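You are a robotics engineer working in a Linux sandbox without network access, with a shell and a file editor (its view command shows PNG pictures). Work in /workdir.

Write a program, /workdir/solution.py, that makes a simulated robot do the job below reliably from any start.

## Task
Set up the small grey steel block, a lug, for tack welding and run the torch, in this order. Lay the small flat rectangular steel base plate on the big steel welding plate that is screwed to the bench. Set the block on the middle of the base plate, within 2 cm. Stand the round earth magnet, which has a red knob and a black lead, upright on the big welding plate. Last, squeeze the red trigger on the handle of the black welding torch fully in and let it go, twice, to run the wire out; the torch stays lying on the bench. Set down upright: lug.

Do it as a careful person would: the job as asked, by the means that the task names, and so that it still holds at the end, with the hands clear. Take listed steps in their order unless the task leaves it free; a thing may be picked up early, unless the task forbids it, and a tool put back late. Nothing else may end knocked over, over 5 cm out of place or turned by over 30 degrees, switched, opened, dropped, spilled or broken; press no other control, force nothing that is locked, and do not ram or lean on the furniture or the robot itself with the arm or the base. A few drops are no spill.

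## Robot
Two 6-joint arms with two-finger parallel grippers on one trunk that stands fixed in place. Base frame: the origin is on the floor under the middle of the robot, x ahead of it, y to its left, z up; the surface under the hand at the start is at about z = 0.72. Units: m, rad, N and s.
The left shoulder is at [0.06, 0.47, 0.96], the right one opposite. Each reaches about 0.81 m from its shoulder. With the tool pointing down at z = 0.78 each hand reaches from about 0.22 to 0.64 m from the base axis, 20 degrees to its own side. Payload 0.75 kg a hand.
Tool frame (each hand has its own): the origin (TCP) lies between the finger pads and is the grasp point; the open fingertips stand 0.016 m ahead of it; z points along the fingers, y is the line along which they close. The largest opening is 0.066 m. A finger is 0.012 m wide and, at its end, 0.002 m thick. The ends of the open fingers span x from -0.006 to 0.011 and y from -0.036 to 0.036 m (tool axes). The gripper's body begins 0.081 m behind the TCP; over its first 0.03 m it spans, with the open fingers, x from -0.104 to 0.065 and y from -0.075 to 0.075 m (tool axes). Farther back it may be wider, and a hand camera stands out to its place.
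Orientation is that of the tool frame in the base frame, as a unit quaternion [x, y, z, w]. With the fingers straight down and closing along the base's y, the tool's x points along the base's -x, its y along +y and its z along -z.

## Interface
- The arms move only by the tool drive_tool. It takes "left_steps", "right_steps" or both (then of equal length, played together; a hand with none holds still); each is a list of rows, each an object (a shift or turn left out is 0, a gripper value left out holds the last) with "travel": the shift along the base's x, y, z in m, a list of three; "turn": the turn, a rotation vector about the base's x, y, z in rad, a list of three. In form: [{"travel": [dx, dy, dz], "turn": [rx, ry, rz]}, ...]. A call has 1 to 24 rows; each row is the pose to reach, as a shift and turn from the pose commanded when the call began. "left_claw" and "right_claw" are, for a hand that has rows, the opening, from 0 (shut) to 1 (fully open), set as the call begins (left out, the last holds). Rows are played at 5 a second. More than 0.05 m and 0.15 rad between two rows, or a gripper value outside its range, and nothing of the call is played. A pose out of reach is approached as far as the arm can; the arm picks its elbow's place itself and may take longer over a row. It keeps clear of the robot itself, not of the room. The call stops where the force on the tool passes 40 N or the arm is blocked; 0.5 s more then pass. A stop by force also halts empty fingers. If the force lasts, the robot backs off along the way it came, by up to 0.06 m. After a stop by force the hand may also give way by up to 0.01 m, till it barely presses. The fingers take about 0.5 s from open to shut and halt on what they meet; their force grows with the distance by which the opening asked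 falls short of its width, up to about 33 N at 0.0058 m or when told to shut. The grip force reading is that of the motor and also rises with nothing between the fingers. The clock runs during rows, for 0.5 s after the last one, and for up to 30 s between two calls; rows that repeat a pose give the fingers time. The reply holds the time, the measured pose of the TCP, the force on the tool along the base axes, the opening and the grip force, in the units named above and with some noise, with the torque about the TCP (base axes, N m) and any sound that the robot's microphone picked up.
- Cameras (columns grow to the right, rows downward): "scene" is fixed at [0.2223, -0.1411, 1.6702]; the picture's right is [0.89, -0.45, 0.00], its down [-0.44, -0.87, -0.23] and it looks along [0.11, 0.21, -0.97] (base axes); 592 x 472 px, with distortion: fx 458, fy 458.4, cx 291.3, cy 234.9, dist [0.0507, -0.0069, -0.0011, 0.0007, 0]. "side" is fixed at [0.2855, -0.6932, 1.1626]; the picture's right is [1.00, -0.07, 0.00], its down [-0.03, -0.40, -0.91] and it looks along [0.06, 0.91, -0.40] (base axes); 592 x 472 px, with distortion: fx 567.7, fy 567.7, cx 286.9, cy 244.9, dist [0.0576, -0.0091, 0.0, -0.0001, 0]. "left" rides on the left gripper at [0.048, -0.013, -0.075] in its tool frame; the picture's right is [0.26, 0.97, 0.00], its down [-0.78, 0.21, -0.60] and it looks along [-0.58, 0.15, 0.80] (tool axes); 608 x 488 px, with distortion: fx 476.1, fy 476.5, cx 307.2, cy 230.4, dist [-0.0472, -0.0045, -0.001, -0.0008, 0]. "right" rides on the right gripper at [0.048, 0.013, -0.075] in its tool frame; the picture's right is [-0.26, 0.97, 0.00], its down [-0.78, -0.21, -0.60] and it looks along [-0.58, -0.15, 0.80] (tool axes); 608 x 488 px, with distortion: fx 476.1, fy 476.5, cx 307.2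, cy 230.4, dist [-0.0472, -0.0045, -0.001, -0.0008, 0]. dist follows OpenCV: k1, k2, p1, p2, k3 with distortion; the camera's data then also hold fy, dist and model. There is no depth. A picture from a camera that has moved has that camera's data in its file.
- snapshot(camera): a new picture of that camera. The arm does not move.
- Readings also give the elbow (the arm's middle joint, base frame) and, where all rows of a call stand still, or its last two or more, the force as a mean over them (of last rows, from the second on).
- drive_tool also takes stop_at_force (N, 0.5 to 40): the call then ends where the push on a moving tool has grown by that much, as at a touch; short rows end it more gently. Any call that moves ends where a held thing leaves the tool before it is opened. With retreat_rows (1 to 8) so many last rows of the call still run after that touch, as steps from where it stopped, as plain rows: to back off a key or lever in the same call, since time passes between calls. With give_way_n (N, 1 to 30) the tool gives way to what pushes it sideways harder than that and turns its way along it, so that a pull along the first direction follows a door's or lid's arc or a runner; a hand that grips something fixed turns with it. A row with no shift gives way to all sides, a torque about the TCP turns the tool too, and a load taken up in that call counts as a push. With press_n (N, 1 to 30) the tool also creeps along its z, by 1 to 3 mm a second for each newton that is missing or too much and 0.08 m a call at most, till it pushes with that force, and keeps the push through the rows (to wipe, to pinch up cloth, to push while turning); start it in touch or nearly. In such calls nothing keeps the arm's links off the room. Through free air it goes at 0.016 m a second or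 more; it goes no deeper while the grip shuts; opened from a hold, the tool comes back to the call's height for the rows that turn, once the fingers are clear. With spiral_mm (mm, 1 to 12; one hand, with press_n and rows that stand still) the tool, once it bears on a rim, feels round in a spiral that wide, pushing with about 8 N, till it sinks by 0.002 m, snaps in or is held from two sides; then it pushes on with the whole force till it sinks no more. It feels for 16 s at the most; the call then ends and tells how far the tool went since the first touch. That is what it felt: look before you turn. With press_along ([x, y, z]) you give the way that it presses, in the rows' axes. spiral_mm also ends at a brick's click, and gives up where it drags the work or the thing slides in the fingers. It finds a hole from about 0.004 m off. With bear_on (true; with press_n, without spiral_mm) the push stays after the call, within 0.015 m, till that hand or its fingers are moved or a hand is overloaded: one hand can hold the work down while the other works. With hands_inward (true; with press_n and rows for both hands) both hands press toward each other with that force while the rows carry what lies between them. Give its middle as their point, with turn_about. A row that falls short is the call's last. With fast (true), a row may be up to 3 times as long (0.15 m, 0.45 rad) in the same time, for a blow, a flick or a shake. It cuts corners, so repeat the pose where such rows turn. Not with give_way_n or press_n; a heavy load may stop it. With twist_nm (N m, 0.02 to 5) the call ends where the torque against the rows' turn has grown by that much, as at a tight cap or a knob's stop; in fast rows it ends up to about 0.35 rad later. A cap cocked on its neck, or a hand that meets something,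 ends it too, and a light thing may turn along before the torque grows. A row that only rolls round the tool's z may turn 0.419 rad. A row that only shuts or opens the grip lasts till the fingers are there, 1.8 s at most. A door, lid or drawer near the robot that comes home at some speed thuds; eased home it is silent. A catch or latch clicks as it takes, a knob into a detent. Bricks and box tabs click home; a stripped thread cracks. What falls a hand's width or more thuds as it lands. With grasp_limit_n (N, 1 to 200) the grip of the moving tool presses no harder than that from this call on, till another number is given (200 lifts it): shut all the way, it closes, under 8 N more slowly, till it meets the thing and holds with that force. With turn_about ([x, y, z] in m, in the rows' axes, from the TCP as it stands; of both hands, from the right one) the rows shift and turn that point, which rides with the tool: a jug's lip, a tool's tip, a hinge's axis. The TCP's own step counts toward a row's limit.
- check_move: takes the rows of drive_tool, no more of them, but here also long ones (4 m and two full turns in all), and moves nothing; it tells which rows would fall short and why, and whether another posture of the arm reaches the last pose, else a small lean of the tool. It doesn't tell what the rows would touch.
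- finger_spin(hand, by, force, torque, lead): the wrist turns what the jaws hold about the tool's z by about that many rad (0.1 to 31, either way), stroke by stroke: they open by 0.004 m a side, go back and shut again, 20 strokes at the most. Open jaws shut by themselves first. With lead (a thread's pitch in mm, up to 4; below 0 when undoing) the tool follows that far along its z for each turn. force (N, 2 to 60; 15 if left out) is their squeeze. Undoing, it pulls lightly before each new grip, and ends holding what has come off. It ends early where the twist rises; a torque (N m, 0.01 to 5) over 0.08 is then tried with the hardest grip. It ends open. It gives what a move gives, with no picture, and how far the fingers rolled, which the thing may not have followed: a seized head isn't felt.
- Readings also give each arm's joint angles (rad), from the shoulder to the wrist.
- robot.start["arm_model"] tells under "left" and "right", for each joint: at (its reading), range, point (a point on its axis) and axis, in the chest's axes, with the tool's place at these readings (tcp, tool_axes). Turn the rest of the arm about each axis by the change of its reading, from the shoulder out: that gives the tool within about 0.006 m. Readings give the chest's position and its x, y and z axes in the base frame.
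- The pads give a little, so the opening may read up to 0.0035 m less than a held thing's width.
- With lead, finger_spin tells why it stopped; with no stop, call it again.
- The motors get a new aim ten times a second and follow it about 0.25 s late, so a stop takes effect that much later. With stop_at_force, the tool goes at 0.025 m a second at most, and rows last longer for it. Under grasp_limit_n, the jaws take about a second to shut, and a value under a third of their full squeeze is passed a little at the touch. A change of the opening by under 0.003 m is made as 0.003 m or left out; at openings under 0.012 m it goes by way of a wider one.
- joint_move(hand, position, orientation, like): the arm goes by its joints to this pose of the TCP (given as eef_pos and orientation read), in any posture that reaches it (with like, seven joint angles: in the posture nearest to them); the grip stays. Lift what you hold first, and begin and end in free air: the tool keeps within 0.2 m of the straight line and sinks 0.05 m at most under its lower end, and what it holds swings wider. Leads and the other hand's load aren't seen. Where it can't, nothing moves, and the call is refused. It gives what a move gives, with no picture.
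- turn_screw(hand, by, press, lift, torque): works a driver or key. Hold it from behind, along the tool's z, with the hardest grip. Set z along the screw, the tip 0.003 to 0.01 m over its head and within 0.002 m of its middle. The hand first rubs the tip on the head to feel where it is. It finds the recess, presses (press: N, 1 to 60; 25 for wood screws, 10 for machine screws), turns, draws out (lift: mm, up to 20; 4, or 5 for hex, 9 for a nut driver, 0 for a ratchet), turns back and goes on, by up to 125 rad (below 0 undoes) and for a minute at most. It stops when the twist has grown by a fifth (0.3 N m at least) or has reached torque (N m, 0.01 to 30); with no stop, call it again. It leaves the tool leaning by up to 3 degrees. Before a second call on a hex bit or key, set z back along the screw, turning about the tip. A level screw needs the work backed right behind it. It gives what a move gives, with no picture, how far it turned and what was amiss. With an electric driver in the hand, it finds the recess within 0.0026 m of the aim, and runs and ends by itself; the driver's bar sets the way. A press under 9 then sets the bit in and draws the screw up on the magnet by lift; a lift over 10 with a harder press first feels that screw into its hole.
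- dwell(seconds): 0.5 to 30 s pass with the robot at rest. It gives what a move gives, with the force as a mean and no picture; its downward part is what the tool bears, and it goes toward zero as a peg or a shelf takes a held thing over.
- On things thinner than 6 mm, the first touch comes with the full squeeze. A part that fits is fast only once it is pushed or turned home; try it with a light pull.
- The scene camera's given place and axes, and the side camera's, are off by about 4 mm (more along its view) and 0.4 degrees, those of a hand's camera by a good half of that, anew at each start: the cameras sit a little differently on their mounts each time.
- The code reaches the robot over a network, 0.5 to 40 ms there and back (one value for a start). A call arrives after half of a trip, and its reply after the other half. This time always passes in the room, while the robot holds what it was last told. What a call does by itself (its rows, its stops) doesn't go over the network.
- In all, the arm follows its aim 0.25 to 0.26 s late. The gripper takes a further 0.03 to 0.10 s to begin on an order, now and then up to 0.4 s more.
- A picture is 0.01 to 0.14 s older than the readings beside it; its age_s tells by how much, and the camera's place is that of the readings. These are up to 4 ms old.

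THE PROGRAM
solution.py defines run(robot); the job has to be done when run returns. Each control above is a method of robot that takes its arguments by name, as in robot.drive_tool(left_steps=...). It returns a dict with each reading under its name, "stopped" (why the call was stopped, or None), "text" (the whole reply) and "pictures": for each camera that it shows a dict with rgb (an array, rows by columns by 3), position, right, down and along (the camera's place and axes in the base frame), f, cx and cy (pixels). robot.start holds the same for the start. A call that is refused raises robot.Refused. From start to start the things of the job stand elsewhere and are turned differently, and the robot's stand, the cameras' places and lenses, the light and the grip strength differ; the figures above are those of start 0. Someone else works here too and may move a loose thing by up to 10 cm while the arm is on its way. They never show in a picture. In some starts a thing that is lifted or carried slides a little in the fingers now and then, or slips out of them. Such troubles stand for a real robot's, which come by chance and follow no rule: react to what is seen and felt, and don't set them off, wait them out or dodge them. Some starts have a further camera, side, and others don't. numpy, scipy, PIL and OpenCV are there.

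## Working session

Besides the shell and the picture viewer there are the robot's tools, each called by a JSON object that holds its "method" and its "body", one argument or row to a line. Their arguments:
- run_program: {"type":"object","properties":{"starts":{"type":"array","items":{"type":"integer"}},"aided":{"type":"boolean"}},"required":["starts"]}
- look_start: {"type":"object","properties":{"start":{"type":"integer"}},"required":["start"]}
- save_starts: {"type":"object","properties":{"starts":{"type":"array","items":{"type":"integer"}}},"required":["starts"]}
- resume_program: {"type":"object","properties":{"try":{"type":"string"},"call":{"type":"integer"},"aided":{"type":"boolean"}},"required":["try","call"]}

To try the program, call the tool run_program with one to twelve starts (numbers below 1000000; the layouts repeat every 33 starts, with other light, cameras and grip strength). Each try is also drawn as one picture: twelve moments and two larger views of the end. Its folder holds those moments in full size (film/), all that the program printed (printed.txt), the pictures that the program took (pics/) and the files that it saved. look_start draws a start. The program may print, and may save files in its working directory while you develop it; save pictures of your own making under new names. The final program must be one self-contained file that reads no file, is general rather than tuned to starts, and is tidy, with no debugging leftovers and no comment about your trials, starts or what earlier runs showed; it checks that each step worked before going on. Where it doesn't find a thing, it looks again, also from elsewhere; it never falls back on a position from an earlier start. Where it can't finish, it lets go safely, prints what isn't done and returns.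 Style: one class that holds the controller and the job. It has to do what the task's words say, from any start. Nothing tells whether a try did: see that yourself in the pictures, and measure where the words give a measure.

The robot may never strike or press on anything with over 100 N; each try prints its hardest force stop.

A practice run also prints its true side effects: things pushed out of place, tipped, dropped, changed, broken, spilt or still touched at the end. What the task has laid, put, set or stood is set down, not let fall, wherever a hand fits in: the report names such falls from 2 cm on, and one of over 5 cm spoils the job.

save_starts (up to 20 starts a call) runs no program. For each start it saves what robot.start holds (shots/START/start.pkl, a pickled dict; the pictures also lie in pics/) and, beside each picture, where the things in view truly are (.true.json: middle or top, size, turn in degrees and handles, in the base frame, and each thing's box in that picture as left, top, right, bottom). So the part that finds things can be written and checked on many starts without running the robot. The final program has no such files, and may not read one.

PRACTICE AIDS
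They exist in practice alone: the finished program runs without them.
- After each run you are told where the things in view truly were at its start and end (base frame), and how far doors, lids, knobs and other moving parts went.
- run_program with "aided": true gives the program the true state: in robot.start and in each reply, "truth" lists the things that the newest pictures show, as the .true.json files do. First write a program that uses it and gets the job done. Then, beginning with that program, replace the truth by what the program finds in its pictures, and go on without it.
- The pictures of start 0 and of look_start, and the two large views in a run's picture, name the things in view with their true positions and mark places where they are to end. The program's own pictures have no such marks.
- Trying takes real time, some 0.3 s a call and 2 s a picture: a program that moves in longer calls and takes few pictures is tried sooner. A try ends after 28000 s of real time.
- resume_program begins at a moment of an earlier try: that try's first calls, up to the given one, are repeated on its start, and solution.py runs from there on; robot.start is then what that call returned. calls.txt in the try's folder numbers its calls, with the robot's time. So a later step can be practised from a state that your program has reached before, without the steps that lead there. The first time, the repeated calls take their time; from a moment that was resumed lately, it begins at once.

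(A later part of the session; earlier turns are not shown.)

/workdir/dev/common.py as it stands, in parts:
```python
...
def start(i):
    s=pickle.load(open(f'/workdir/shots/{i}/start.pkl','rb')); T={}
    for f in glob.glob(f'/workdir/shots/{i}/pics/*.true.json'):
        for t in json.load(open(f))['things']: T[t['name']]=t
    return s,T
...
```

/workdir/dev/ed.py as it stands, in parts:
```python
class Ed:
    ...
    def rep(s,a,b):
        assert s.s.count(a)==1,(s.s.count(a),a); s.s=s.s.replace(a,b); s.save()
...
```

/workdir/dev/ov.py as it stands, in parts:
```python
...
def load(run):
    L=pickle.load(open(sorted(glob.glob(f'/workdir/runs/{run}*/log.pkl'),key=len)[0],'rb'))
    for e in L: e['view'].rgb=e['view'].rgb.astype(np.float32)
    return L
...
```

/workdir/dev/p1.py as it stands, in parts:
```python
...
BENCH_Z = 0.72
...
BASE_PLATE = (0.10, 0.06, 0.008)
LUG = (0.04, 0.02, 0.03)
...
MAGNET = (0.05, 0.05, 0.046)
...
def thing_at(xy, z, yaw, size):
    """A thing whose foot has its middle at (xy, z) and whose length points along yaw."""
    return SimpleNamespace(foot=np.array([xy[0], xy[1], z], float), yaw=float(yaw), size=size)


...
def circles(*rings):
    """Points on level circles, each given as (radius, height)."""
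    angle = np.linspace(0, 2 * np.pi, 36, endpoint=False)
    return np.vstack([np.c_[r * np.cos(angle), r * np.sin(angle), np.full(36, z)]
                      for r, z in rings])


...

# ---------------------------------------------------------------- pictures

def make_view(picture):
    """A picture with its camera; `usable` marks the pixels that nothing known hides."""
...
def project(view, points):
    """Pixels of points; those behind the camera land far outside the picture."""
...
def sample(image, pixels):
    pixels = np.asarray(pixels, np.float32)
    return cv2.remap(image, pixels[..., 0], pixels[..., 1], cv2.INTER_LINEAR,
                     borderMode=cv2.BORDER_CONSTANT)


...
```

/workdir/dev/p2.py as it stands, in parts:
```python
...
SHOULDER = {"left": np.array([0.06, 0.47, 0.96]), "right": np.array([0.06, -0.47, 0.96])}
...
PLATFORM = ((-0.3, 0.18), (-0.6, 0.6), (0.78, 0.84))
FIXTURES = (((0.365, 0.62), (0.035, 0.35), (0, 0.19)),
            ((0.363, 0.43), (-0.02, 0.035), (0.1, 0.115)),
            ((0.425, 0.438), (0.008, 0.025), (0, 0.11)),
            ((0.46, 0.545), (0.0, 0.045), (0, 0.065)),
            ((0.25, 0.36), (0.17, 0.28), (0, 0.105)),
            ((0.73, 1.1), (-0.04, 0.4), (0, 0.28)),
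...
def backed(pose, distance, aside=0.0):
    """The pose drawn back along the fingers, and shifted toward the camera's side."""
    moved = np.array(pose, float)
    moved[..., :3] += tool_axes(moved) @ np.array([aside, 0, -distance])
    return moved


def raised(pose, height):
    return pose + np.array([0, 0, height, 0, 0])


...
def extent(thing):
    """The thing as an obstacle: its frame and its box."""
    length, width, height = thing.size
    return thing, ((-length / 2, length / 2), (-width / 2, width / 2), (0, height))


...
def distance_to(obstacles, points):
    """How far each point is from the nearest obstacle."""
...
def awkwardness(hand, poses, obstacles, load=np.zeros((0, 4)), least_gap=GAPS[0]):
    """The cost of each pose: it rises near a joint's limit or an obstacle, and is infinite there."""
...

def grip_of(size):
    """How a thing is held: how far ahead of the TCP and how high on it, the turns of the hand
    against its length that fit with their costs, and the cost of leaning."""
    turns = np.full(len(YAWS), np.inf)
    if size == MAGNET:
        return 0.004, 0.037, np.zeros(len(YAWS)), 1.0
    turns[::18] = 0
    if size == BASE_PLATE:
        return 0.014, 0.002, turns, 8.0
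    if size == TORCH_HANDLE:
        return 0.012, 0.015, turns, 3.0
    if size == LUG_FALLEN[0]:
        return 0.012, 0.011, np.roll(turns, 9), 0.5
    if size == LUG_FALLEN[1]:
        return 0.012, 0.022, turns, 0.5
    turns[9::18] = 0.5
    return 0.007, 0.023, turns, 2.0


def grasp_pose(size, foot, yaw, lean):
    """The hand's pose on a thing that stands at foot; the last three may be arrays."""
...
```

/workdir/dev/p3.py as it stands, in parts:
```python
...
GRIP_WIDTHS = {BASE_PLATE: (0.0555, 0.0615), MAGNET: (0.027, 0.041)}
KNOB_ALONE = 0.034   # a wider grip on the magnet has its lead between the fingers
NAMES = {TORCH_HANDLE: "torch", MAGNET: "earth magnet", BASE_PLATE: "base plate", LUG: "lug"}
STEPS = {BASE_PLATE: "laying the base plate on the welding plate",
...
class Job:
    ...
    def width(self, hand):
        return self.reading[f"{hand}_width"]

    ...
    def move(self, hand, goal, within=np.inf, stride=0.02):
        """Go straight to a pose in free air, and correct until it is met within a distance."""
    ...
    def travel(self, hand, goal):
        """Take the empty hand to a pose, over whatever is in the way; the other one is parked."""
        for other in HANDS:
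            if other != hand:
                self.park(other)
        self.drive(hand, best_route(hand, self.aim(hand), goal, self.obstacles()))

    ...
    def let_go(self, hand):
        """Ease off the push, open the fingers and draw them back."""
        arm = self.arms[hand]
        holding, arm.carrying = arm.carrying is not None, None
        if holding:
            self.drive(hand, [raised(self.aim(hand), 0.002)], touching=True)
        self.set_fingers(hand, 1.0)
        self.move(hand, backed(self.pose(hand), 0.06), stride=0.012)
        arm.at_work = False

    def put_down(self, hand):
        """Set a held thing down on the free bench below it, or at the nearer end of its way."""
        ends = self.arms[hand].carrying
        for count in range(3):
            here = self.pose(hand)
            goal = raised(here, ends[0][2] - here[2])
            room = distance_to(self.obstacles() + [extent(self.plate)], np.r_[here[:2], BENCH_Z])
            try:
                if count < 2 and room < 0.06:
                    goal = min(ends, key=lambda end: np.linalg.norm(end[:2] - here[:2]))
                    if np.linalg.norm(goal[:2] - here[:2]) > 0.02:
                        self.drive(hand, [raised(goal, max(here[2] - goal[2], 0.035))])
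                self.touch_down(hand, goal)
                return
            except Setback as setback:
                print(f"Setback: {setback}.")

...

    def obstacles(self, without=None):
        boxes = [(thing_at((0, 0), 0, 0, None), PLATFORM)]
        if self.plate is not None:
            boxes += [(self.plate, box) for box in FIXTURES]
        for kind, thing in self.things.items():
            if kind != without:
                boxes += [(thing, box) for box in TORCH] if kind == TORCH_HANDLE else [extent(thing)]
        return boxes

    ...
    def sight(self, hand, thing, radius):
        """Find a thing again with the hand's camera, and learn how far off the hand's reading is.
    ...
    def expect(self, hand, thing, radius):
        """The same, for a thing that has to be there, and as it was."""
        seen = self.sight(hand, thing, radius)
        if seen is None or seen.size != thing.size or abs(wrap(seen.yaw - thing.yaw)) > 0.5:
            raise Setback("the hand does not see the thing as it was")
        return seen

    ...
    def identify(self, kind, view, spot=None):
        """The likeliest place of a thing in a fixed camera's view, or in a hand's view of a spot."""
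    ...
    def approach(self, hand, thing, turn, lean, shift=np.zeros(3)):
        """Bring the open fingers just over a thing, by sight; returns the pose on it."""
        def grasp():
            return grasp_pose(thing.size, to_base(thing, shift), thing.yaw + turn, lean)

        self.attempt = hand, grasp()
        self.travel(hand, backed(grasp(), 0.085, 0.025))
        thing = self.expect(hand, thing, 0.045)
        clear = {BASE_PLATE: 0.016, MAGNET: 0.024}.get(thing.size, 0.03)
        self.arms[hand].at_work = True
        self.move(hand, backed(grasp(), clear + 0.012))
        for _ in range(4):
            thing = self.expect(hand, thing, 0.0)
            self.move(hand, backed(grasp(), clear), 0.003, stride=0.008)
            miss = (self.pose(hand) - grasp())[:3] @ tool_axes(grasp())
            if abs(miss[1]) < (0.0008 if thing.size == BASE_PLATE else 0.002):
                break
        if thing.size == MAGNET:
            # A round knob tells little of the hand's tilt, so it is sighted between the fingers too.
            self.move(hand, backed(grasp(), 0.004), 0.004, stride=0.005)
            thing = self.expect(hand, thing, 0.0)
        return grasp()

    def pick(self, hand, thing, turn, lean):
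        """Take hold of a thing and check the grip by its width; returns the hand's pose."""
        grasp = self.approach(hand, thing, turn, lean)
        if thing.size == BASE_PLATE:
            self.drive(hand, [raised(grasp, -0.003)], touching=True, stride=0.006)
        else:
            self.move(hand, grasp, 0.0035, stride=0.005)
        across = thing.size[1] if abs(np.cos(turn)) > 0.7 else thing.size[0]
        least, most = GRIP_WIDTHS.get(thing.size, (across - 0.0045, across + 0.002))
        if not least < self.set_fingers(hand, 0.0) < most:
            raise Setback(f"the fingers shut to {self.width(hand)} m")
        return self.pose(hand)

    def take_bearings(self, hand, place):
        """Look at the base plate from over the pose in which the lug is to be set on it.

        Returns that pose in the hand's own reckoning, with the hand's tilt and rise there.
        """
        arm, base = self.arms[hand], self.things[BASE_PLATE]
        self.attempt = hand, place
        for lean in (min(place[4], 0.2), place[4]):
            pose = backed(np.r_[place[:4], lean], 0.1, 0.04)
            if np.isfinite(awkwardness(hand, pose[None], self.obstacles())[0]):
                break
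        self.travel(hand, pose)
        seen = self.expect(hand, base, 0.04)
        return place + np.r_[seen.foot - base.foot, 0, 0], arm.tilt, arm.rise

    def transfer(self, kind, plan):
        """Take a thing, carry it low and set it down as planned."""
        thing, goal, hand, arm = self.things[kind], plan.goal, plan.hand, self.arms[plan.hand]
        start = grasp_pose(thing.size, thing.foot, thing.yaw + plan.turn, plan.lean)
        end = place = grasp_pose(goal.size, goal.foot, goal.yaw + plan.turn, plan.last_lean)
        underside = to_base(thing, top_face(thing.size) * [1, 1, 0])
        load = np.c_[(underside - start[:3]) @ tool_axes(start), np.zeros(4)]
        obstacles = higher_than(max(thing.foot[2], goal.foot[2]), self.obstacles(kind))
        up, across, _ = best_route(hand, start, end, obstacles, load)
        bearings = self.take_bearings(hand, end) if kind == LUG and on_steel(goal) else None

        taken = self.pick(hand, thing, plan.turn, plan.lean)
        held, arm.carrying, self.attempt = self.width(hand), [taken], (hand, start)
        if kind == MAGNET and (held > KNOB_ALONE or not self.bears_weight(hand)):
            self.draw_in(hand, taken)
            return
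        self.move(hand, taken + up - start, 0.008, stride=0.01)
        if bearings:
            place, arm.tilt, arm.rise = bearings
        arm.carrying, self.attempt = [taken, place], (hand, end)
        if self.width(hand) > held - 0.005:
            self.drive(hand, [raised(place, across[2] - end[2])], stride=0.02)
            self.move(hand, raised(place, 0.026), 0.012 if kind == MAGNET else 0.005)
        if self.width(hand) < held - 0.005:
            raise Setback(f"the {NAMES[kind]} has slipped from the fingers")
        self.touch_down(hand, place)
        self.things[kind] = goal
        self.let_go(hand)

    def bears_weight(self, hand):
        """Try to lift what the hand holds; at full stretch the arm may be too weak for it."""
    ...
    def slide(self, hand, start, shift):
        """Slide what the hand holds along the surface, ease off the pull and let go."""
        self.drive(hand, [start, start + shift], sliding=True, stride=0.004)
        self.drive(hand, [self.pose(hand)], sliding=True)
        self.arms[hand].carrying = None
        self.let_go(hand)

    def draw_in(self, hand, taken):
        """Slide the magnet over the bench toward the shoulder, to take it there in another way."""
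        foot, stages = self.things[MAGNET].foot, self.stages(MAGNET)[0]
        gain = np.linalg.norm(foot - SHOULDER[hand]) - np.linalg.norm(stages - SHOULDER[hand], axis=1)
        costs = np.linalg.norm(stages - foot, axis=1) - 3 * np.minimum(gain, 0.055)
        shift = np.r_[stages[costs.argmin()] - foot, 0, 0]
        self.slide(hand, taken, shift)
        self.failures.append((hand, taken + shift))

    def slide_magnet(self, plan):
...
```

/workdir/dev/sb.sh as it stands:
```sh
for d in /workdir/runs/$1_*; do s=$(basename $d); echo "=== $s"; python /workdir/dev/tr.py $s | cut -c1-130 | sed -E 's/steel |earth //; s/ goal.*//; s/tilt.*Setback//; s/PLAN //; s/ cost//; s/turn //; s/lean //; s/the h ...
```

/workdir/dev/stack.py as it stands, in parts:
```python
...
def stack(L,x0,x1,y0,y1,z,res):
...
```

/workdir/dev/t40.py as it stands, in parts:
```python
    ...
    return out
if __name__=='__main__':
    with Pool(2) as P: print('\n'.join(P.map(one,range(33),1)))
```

View /workdir/view/a.png

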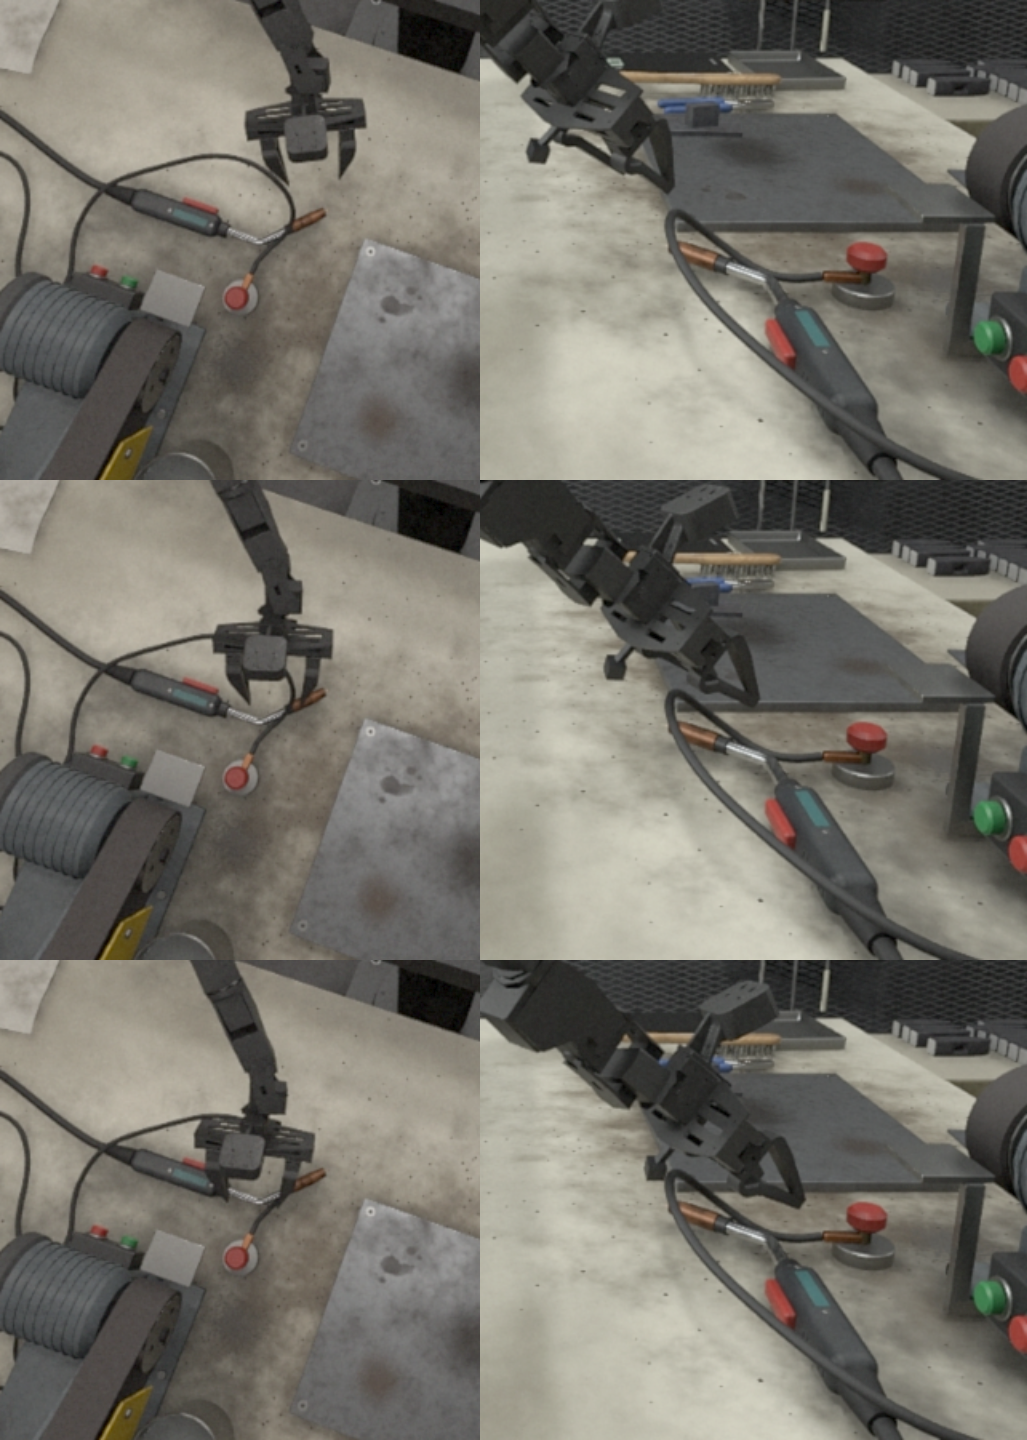

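```bash
cd /workdir/dev; cat t43.py | head -30; cat > l1.py <<'EOF'
import pickle,json,glob,sys
exec(''.join(open('/workdir/dev/'+f).read() for f in ('p1.py','p1b.py','p2.py')))
def truth(s):
    t=json.load(open(glob.glob(f'/workdir/shots/{s}/pics/*scene.true.json')[0])); t=t['things'] if isinstance(t,dict) else t
    return {x['name']:x for x in t}
def top(view,c,z,half=0.2,step=0.0018):
    a=np.arange(half,-half,-step); g=np.stack([*np.meshgrid(a,a,indexing='ij'),np.zeros((len(a),)*2)],-1)+[c[0],c[1],z]
    return sample(view.rgb,project(view,g))
if __name__=='__main__':
    ims=[]
    for s in range(33):
        st=pickle.load(open(f'/workdir/shots/{s}/start.pkl','rb')); v=make_view(st['pictures']['scene']); T=truth(s)
        m=T.get('earth magnet',{}).get('centre',[.6,-.1]); im=top(v,(m[0]-.05,m[1]),0.75); im=(255*np.clip(im/np.percentile(im,97),0,1)**.8).astype(np.uint8).copy()
        cv2.putText(im,str(s),(3,18),0,.6,(255,255,0),2); ims.append(im)
    ims+=[ims[0]*0]*2
    cv2.imwrite('/workdir/view/a.png',np.vstack([np.hstack(ims[i:i+7]) for i in range(0,35,7)])[...,::-1])
EOF
python l1.py
```

```text
"""per layout: least wrist reach at which each hand can take the magnet / plate / lug"""
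from t40 import *
for i in range(33):
    s,T=start(i); J=Job(SimpleNamespace(start=s)); y=np.radians(T['welding plate']['yaw']); J.plate=thing_at(np.array(T['welding plate']['top'])+about(2,y)@[.01,.01,0],BENCH_Z,y,WELDING_PLATE)
    for k in NAMES: J.things[k]=truth(T,k)
    t=J.things[MAGNET]; out=f'{i:2d} mag {t.foot[:2].round(3)}'
    for h in HANDS:
        c=grasp_costs(h,MAGNET,t.foot,YAWS,J.room(MAGNET))[0]; P=grasp_pose(MAGNET,t.foot.reshape(1,1,3),YAWS[:,None],LEANS)
        rw=np.linalg.norm(backed(P,WRIST)[...,:2]-SHOULDER[h][:2],axis=-1); rw[~np.isfinite(c)]=9; k=np.unravel_index(c.argmin(),c.shape)
        out+=f' | {h[0]} tcp {np.linalg.norm(t.foot[:2]-SHOULDER[h][:2]):.3f} minw {rw.min():.3f} best {c.min():.1f} w {rw[k]:.3f}' if np.isfinite(c.min()) else ' | '+h[0]+' -'
    print(out)
```

View /workdir/view/a.png

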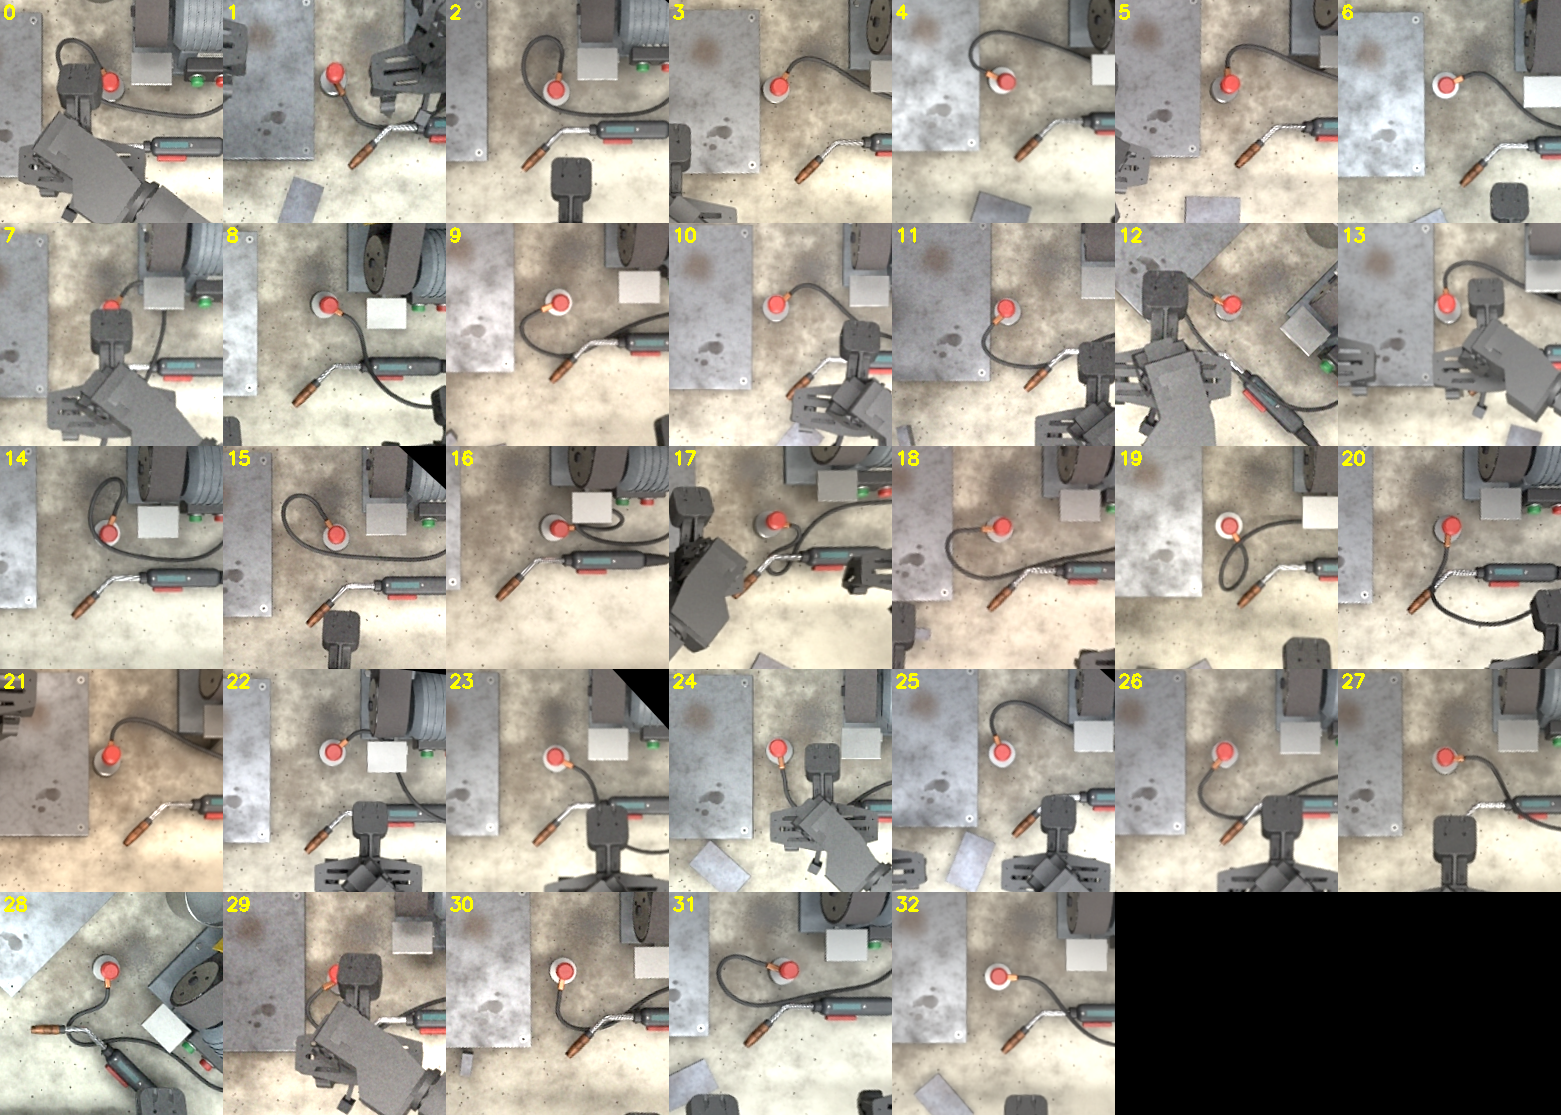

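```bash
cd /workdir/dev; cat > l2.py <<'EOF'
from l1 import *
def ridge(v,size):
    g=np.log(cv2.GaussianBlur(v.rgb.mean(2),(0,0),.8)+8)
    return cv2.morphologyEx(g,cv2.MORPH_BLACKHAT,cv2.getStructuringElement(cv2.MORPH_ELLIPSE,(size,size)))
ims=[]
for s in [0,2,9,11,14,15,17,18,19,20,24,26,28,29,30,31,1,8,33,34,45,66,78,100,1000]:
    st=pickle.load(open(f'/workdir/shots/{s}/start.pkl','rb'))
    if 'side' not in st['pictures']: continue
    v=make_view(st['pictures']['side']); T=truth(s); m=np.array(T.get('earth magnet',{}).get('centre',[.6,-.1,.743]))
    c=project(v,m-[.04,0,-.01]); f=v.matrix[0,0]/np.linalg.norm(m-v.pos); k=900/f
    M=np.array([[k,0,130-k*c[0]],[0,k,100-k*c[1]]]); im=cv2.warpAffine(v.rgb,M,(260,200),flags=cv2.INTER_CUBIC); im=(255*np.clip(im/np.percentile(im,98),0,1)**.7).astype(np.uint8).copy()
    cv2.putText(im,str(s),(3,18),0,.6,(255,255,0),2); ims.append(im)
ims+=[ims[0]*0]*(-len(ims)%6)
cv2.imwrite('/workdir/view/a.png',np.vstack([np.hstack(ims[i:i+6]) for i in range(0,len(ims),6)])[...,::-1])
EOF
python l2.py
```

```text
(no output)
```

View /workdir/view/a.png

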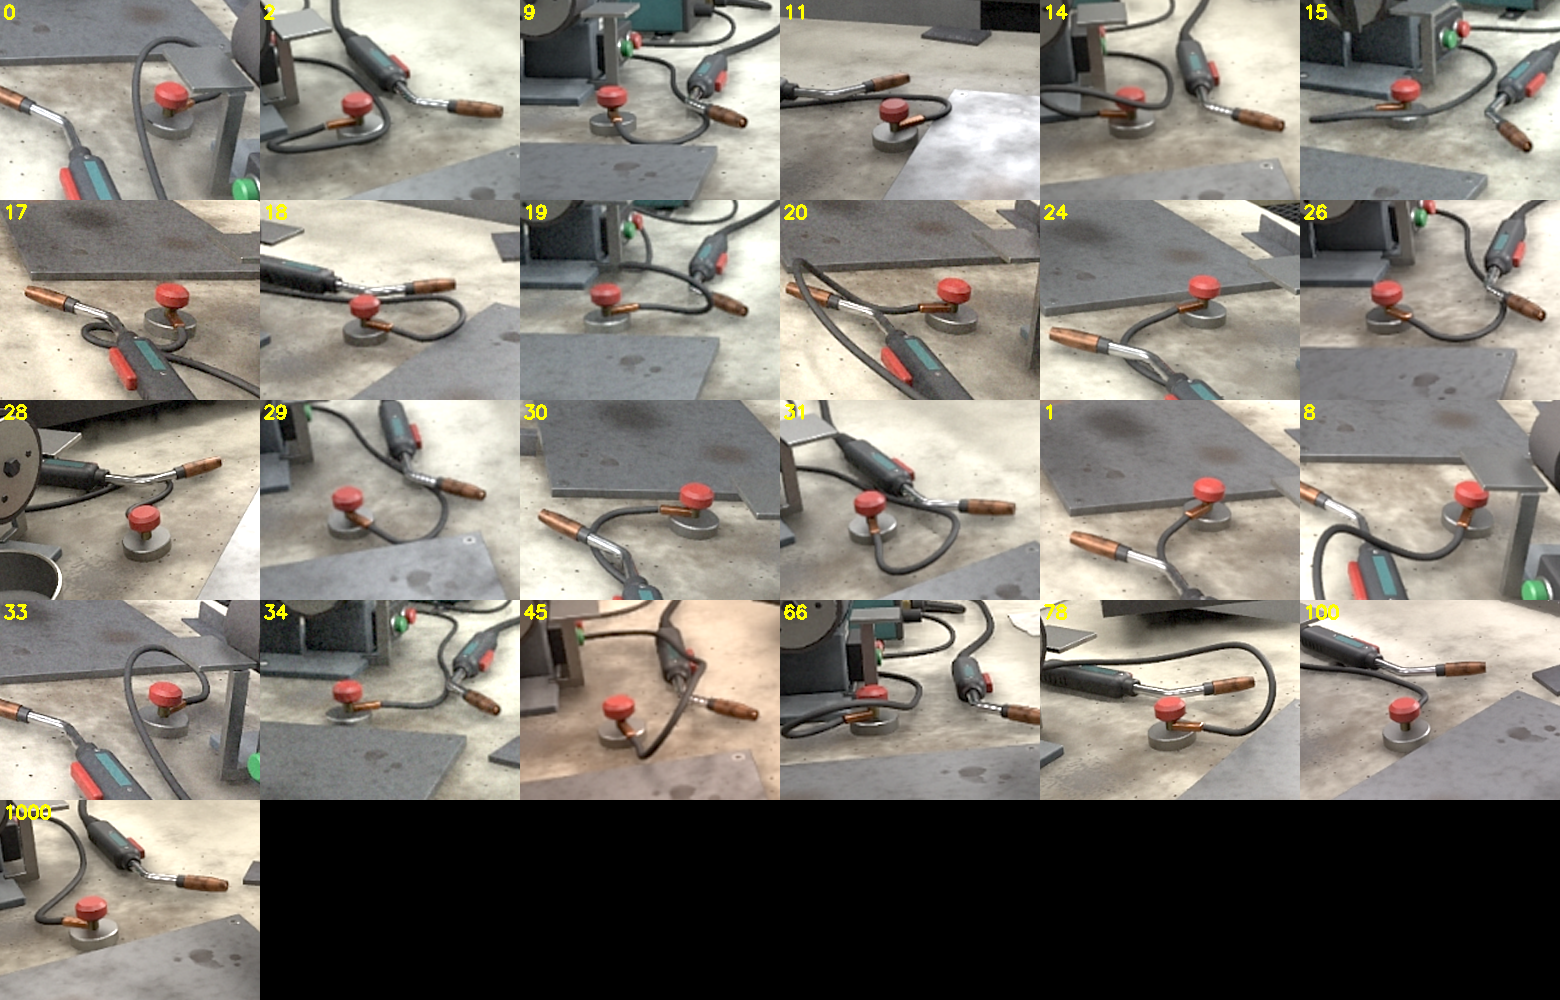

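```bash
cd /workdir/dev; mkdir -p old5; cp p1.py p1b.py p2.py p3.py dbg0.py old5/; cat ed.py; cat > e10.py <<'EOF'
from ed import Ed
e=Ed('p2.py')
e.rep('''def grip_of(size):''','''def vantage(hand, pose, obstacles):
    """A pose from which the hand's camera looks down on this one, as upright as the arm lets it."""
    leans = np.minimum(pose[4], (0.2, 0.35, 0.5, 0.7, 0.9))
    poses = backed(np.c_[np.tile(pose[:4], (len(leans), 1)), leans], 0.11, 0.035)
    return poses[(np.minimum(awkwardness(hand, poses, obstacles), 20) + 5 * leans).argmin()]


def way_up(hand, pose, obstacles):
    """The steepest free way off a pose, between straight up and back along the fingers."""
    for way in np.linspace(raised(pose, 1), backed(pose, 1), 5) - pose:
        if np.isfinite(awkwardness(hand, pose + np.outer((0.02, 0.04, 0.06), way), obstacles)).all():
            break
    return way


def grip_of(size):''')
e=Ed('p3.py')
e.rep('''KNOB_ALONE = 0.034   # a wider grip on the magnet has its lead between the fingers
''','')
e.rep('''        self.move(hand, backed(self.pose(hand), 0.06), stride=0.012)
        arm.at_work = False''','''        here = self.pose(hand)
        self.move(hand, here + 0.06 * way_up(hand, here, self.fixtures()), stride=0.012)
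        arm.at_work = False''')
e.rep('''    def obstacles(self, without=None):
        boxes = [(thing_at((0, 0), 0, 0, None), PLATFORM)]
        if self.plate is not None:
            boxes += [(self.plate, box) for box in FIXTURES]
''','''    def fixtures(self):
        return [(thing_at((0, 0), 0, 0, None), PLATFORM)] + [
            (self.plate, box) for box in FIXTURES if self.plate is not None]

    def obstacles(self, without=None):
        boxes = self.fixtures()
''')
e.rep('''        clear = {BASE_PLATE: 0.016, MAGNET: 0.024}.get(thing.size, 0.03)
''','''        clear = 0.016 if thing.size == BASE_PLATE else 0.03
''')
e.rep('''        if thing.size == MAGNET:
            # A round knob tells little of the hand's tilt, so it is sighted between the fingers too.
            self.move(hand, backed(grasp(), 0.004), 0.004, stride=0.005)
            thing = self.expect(hand, thing, 0.0)
        return grasp()
''','''        return grasp()

    def approach_knob(self, hand, thing, turn, lean):
        """The same for the magnet, from above: a hand that met its stiff lead would shove it off.

        Close by, the lead may hide the knob; then the look before has to do.
        """
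        def grasp():
            return grasp_pose(MAGNET, thing.foot, thing.yaw + turn, lean)

        self.attempt = hand, grasp()
        self.travel(hand, vantage(hand, grasp(), self.obstacles()))
        thing = self.expect(hand, thing, 0.045)
        way = way_up(hand, grasp(), self.fixtures())
        self.arms[hand].at_work = True
        self.move(hand, grasp() + 0.06 * way, 0.008)
        for height in (0.022, 0.006):
            self.move(hand, grasp() + height * way, 0.005, stride=0.008)
            thing = self.sight(hand, thing, 0.0) or thing
        return grasp()
''')
e.rep('''        grasp = self.approach(hand, thing, turn, lean)
''','''        approach = self.approach_knob if thing.size == MAGNET else self.approach
        grasp = approach(hand, thing, turn, lean)
''')
e.rep('''        for lean in (min(place[4], 0.2), place[4]):
            pose = backed(np.r_[place[:4], lean], 0.1, 0.04)
            if np.isfinite(awkwardness(hand, pose[None], self.obstacles())[0]):
                break
        self.travel(hand, pose)
''','''        self.travel(hand, vantage(hand, place, self.obstacles()))
''')
e.rep('''        held, arm.carrying, self.attempt = self.width(hand), [taken], (hand, start)
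        if kind == MAGNET and (held > KNOB_ALONE or not self.bears_weight(hand)):
''','''        arm.carrying, self.attempt = [taken], (hand, start)
        lost = min(self.width(hand), 0.032 if kind == MAGNET else 1) - 0.005
        if kind == MAGNET and not self.bears_weight(hand):
''')
e.rep('self.width(hand) > held - 0.005','self.width(hand) > lost')
e.rep('self.width(hand) < held - 0.005','self.width(hand) < lost')
e.rep('''        """Slide the magnet over the bench toward the shoulder, to take it there in another way."""
        foot, stages = self.things[MAGNET].foot, self.stages(MAGNET)[0]
        gain = np.linalg.norm(foot - SHOULDER[hand]) - np.linalg.norm(stages - SHOULDER[hand], axis=1)
        costs = np.linalg.norm(stages - foot, axis=1) - 3 * np.minimum(gain, 0.055)
        shift = np.r_[stages[costs.argmin()] - foot, 0, 0]
        self.slide(hand, taken, shift)
        self.failures.append((hand, taken + shift))
''','''        """Slide the magnet over free bench toward the shoulder, to lift it from there."""
        foot, shoulder = self.things[MAGNET].foot, SHOULDER[hand]
        shifts = circles((0.02, 0), (0.04, 0), (0.06, 0))
        ways = foot + np.linspace(0.5, 1, 3)[:, None, None] * shifts
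        gaps = distance_to(self.obstacles(MAGNET) + [extent(self.plate)], ways).min(0)
        costs = np.linalg.norm(foot + shifts - shoulder, axis=1) + 5 * np.maximum(0.035 - gaps, 0)
        self.slide(hand, taken, np.r_[shifts[costs.argmin()], 0, 0])
''')
EOF
python e10.py; cat > dbgm.py <<'EOF'
class Mag(Dbg):
    def is_done(self,kind): return kind in (BASE_PLATE,LUG) or super().is_done(kind)
    def locate(self,kind,scene):
        if kind in (BASE_PLATE,LUG): return self.identify(kind,scene) or thing_at((0.9,0.9),BENCH_Z,0,kind)
        return super().locate(kind,scene)
ROUNDS=9
Dbg=Mag
EOF
cat p1.py p1b.py p2.py p3.py dbg0.py dbgm.py > ../solution.py; python -c "import ast;ast.parse(open('../solution.py').read())"; grep -n "approach_knob" ../solution.py
```

```text
class Ed:
    def __init__(s,f): s.f=f; s.s=open(f).read()
    def rep(s,a,b):
        assert s.s.count(a)==1,(s.s.count(a),a); s.s=s.s.replace(a,b); s.save()
    def span(s,a,b,new):
        i=s.s.index(a); j=s.s.index(b,i); s.s=s.s[:i]+new+s.s[j:]; s.save()
    def save(s): open(s.f,'w').write(s.s)
1139:    def approach_knob(self, hand, thing, turn, lean):
1160:        approach = self.approach_knob if thing.size == MAGNET else self.approach
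```

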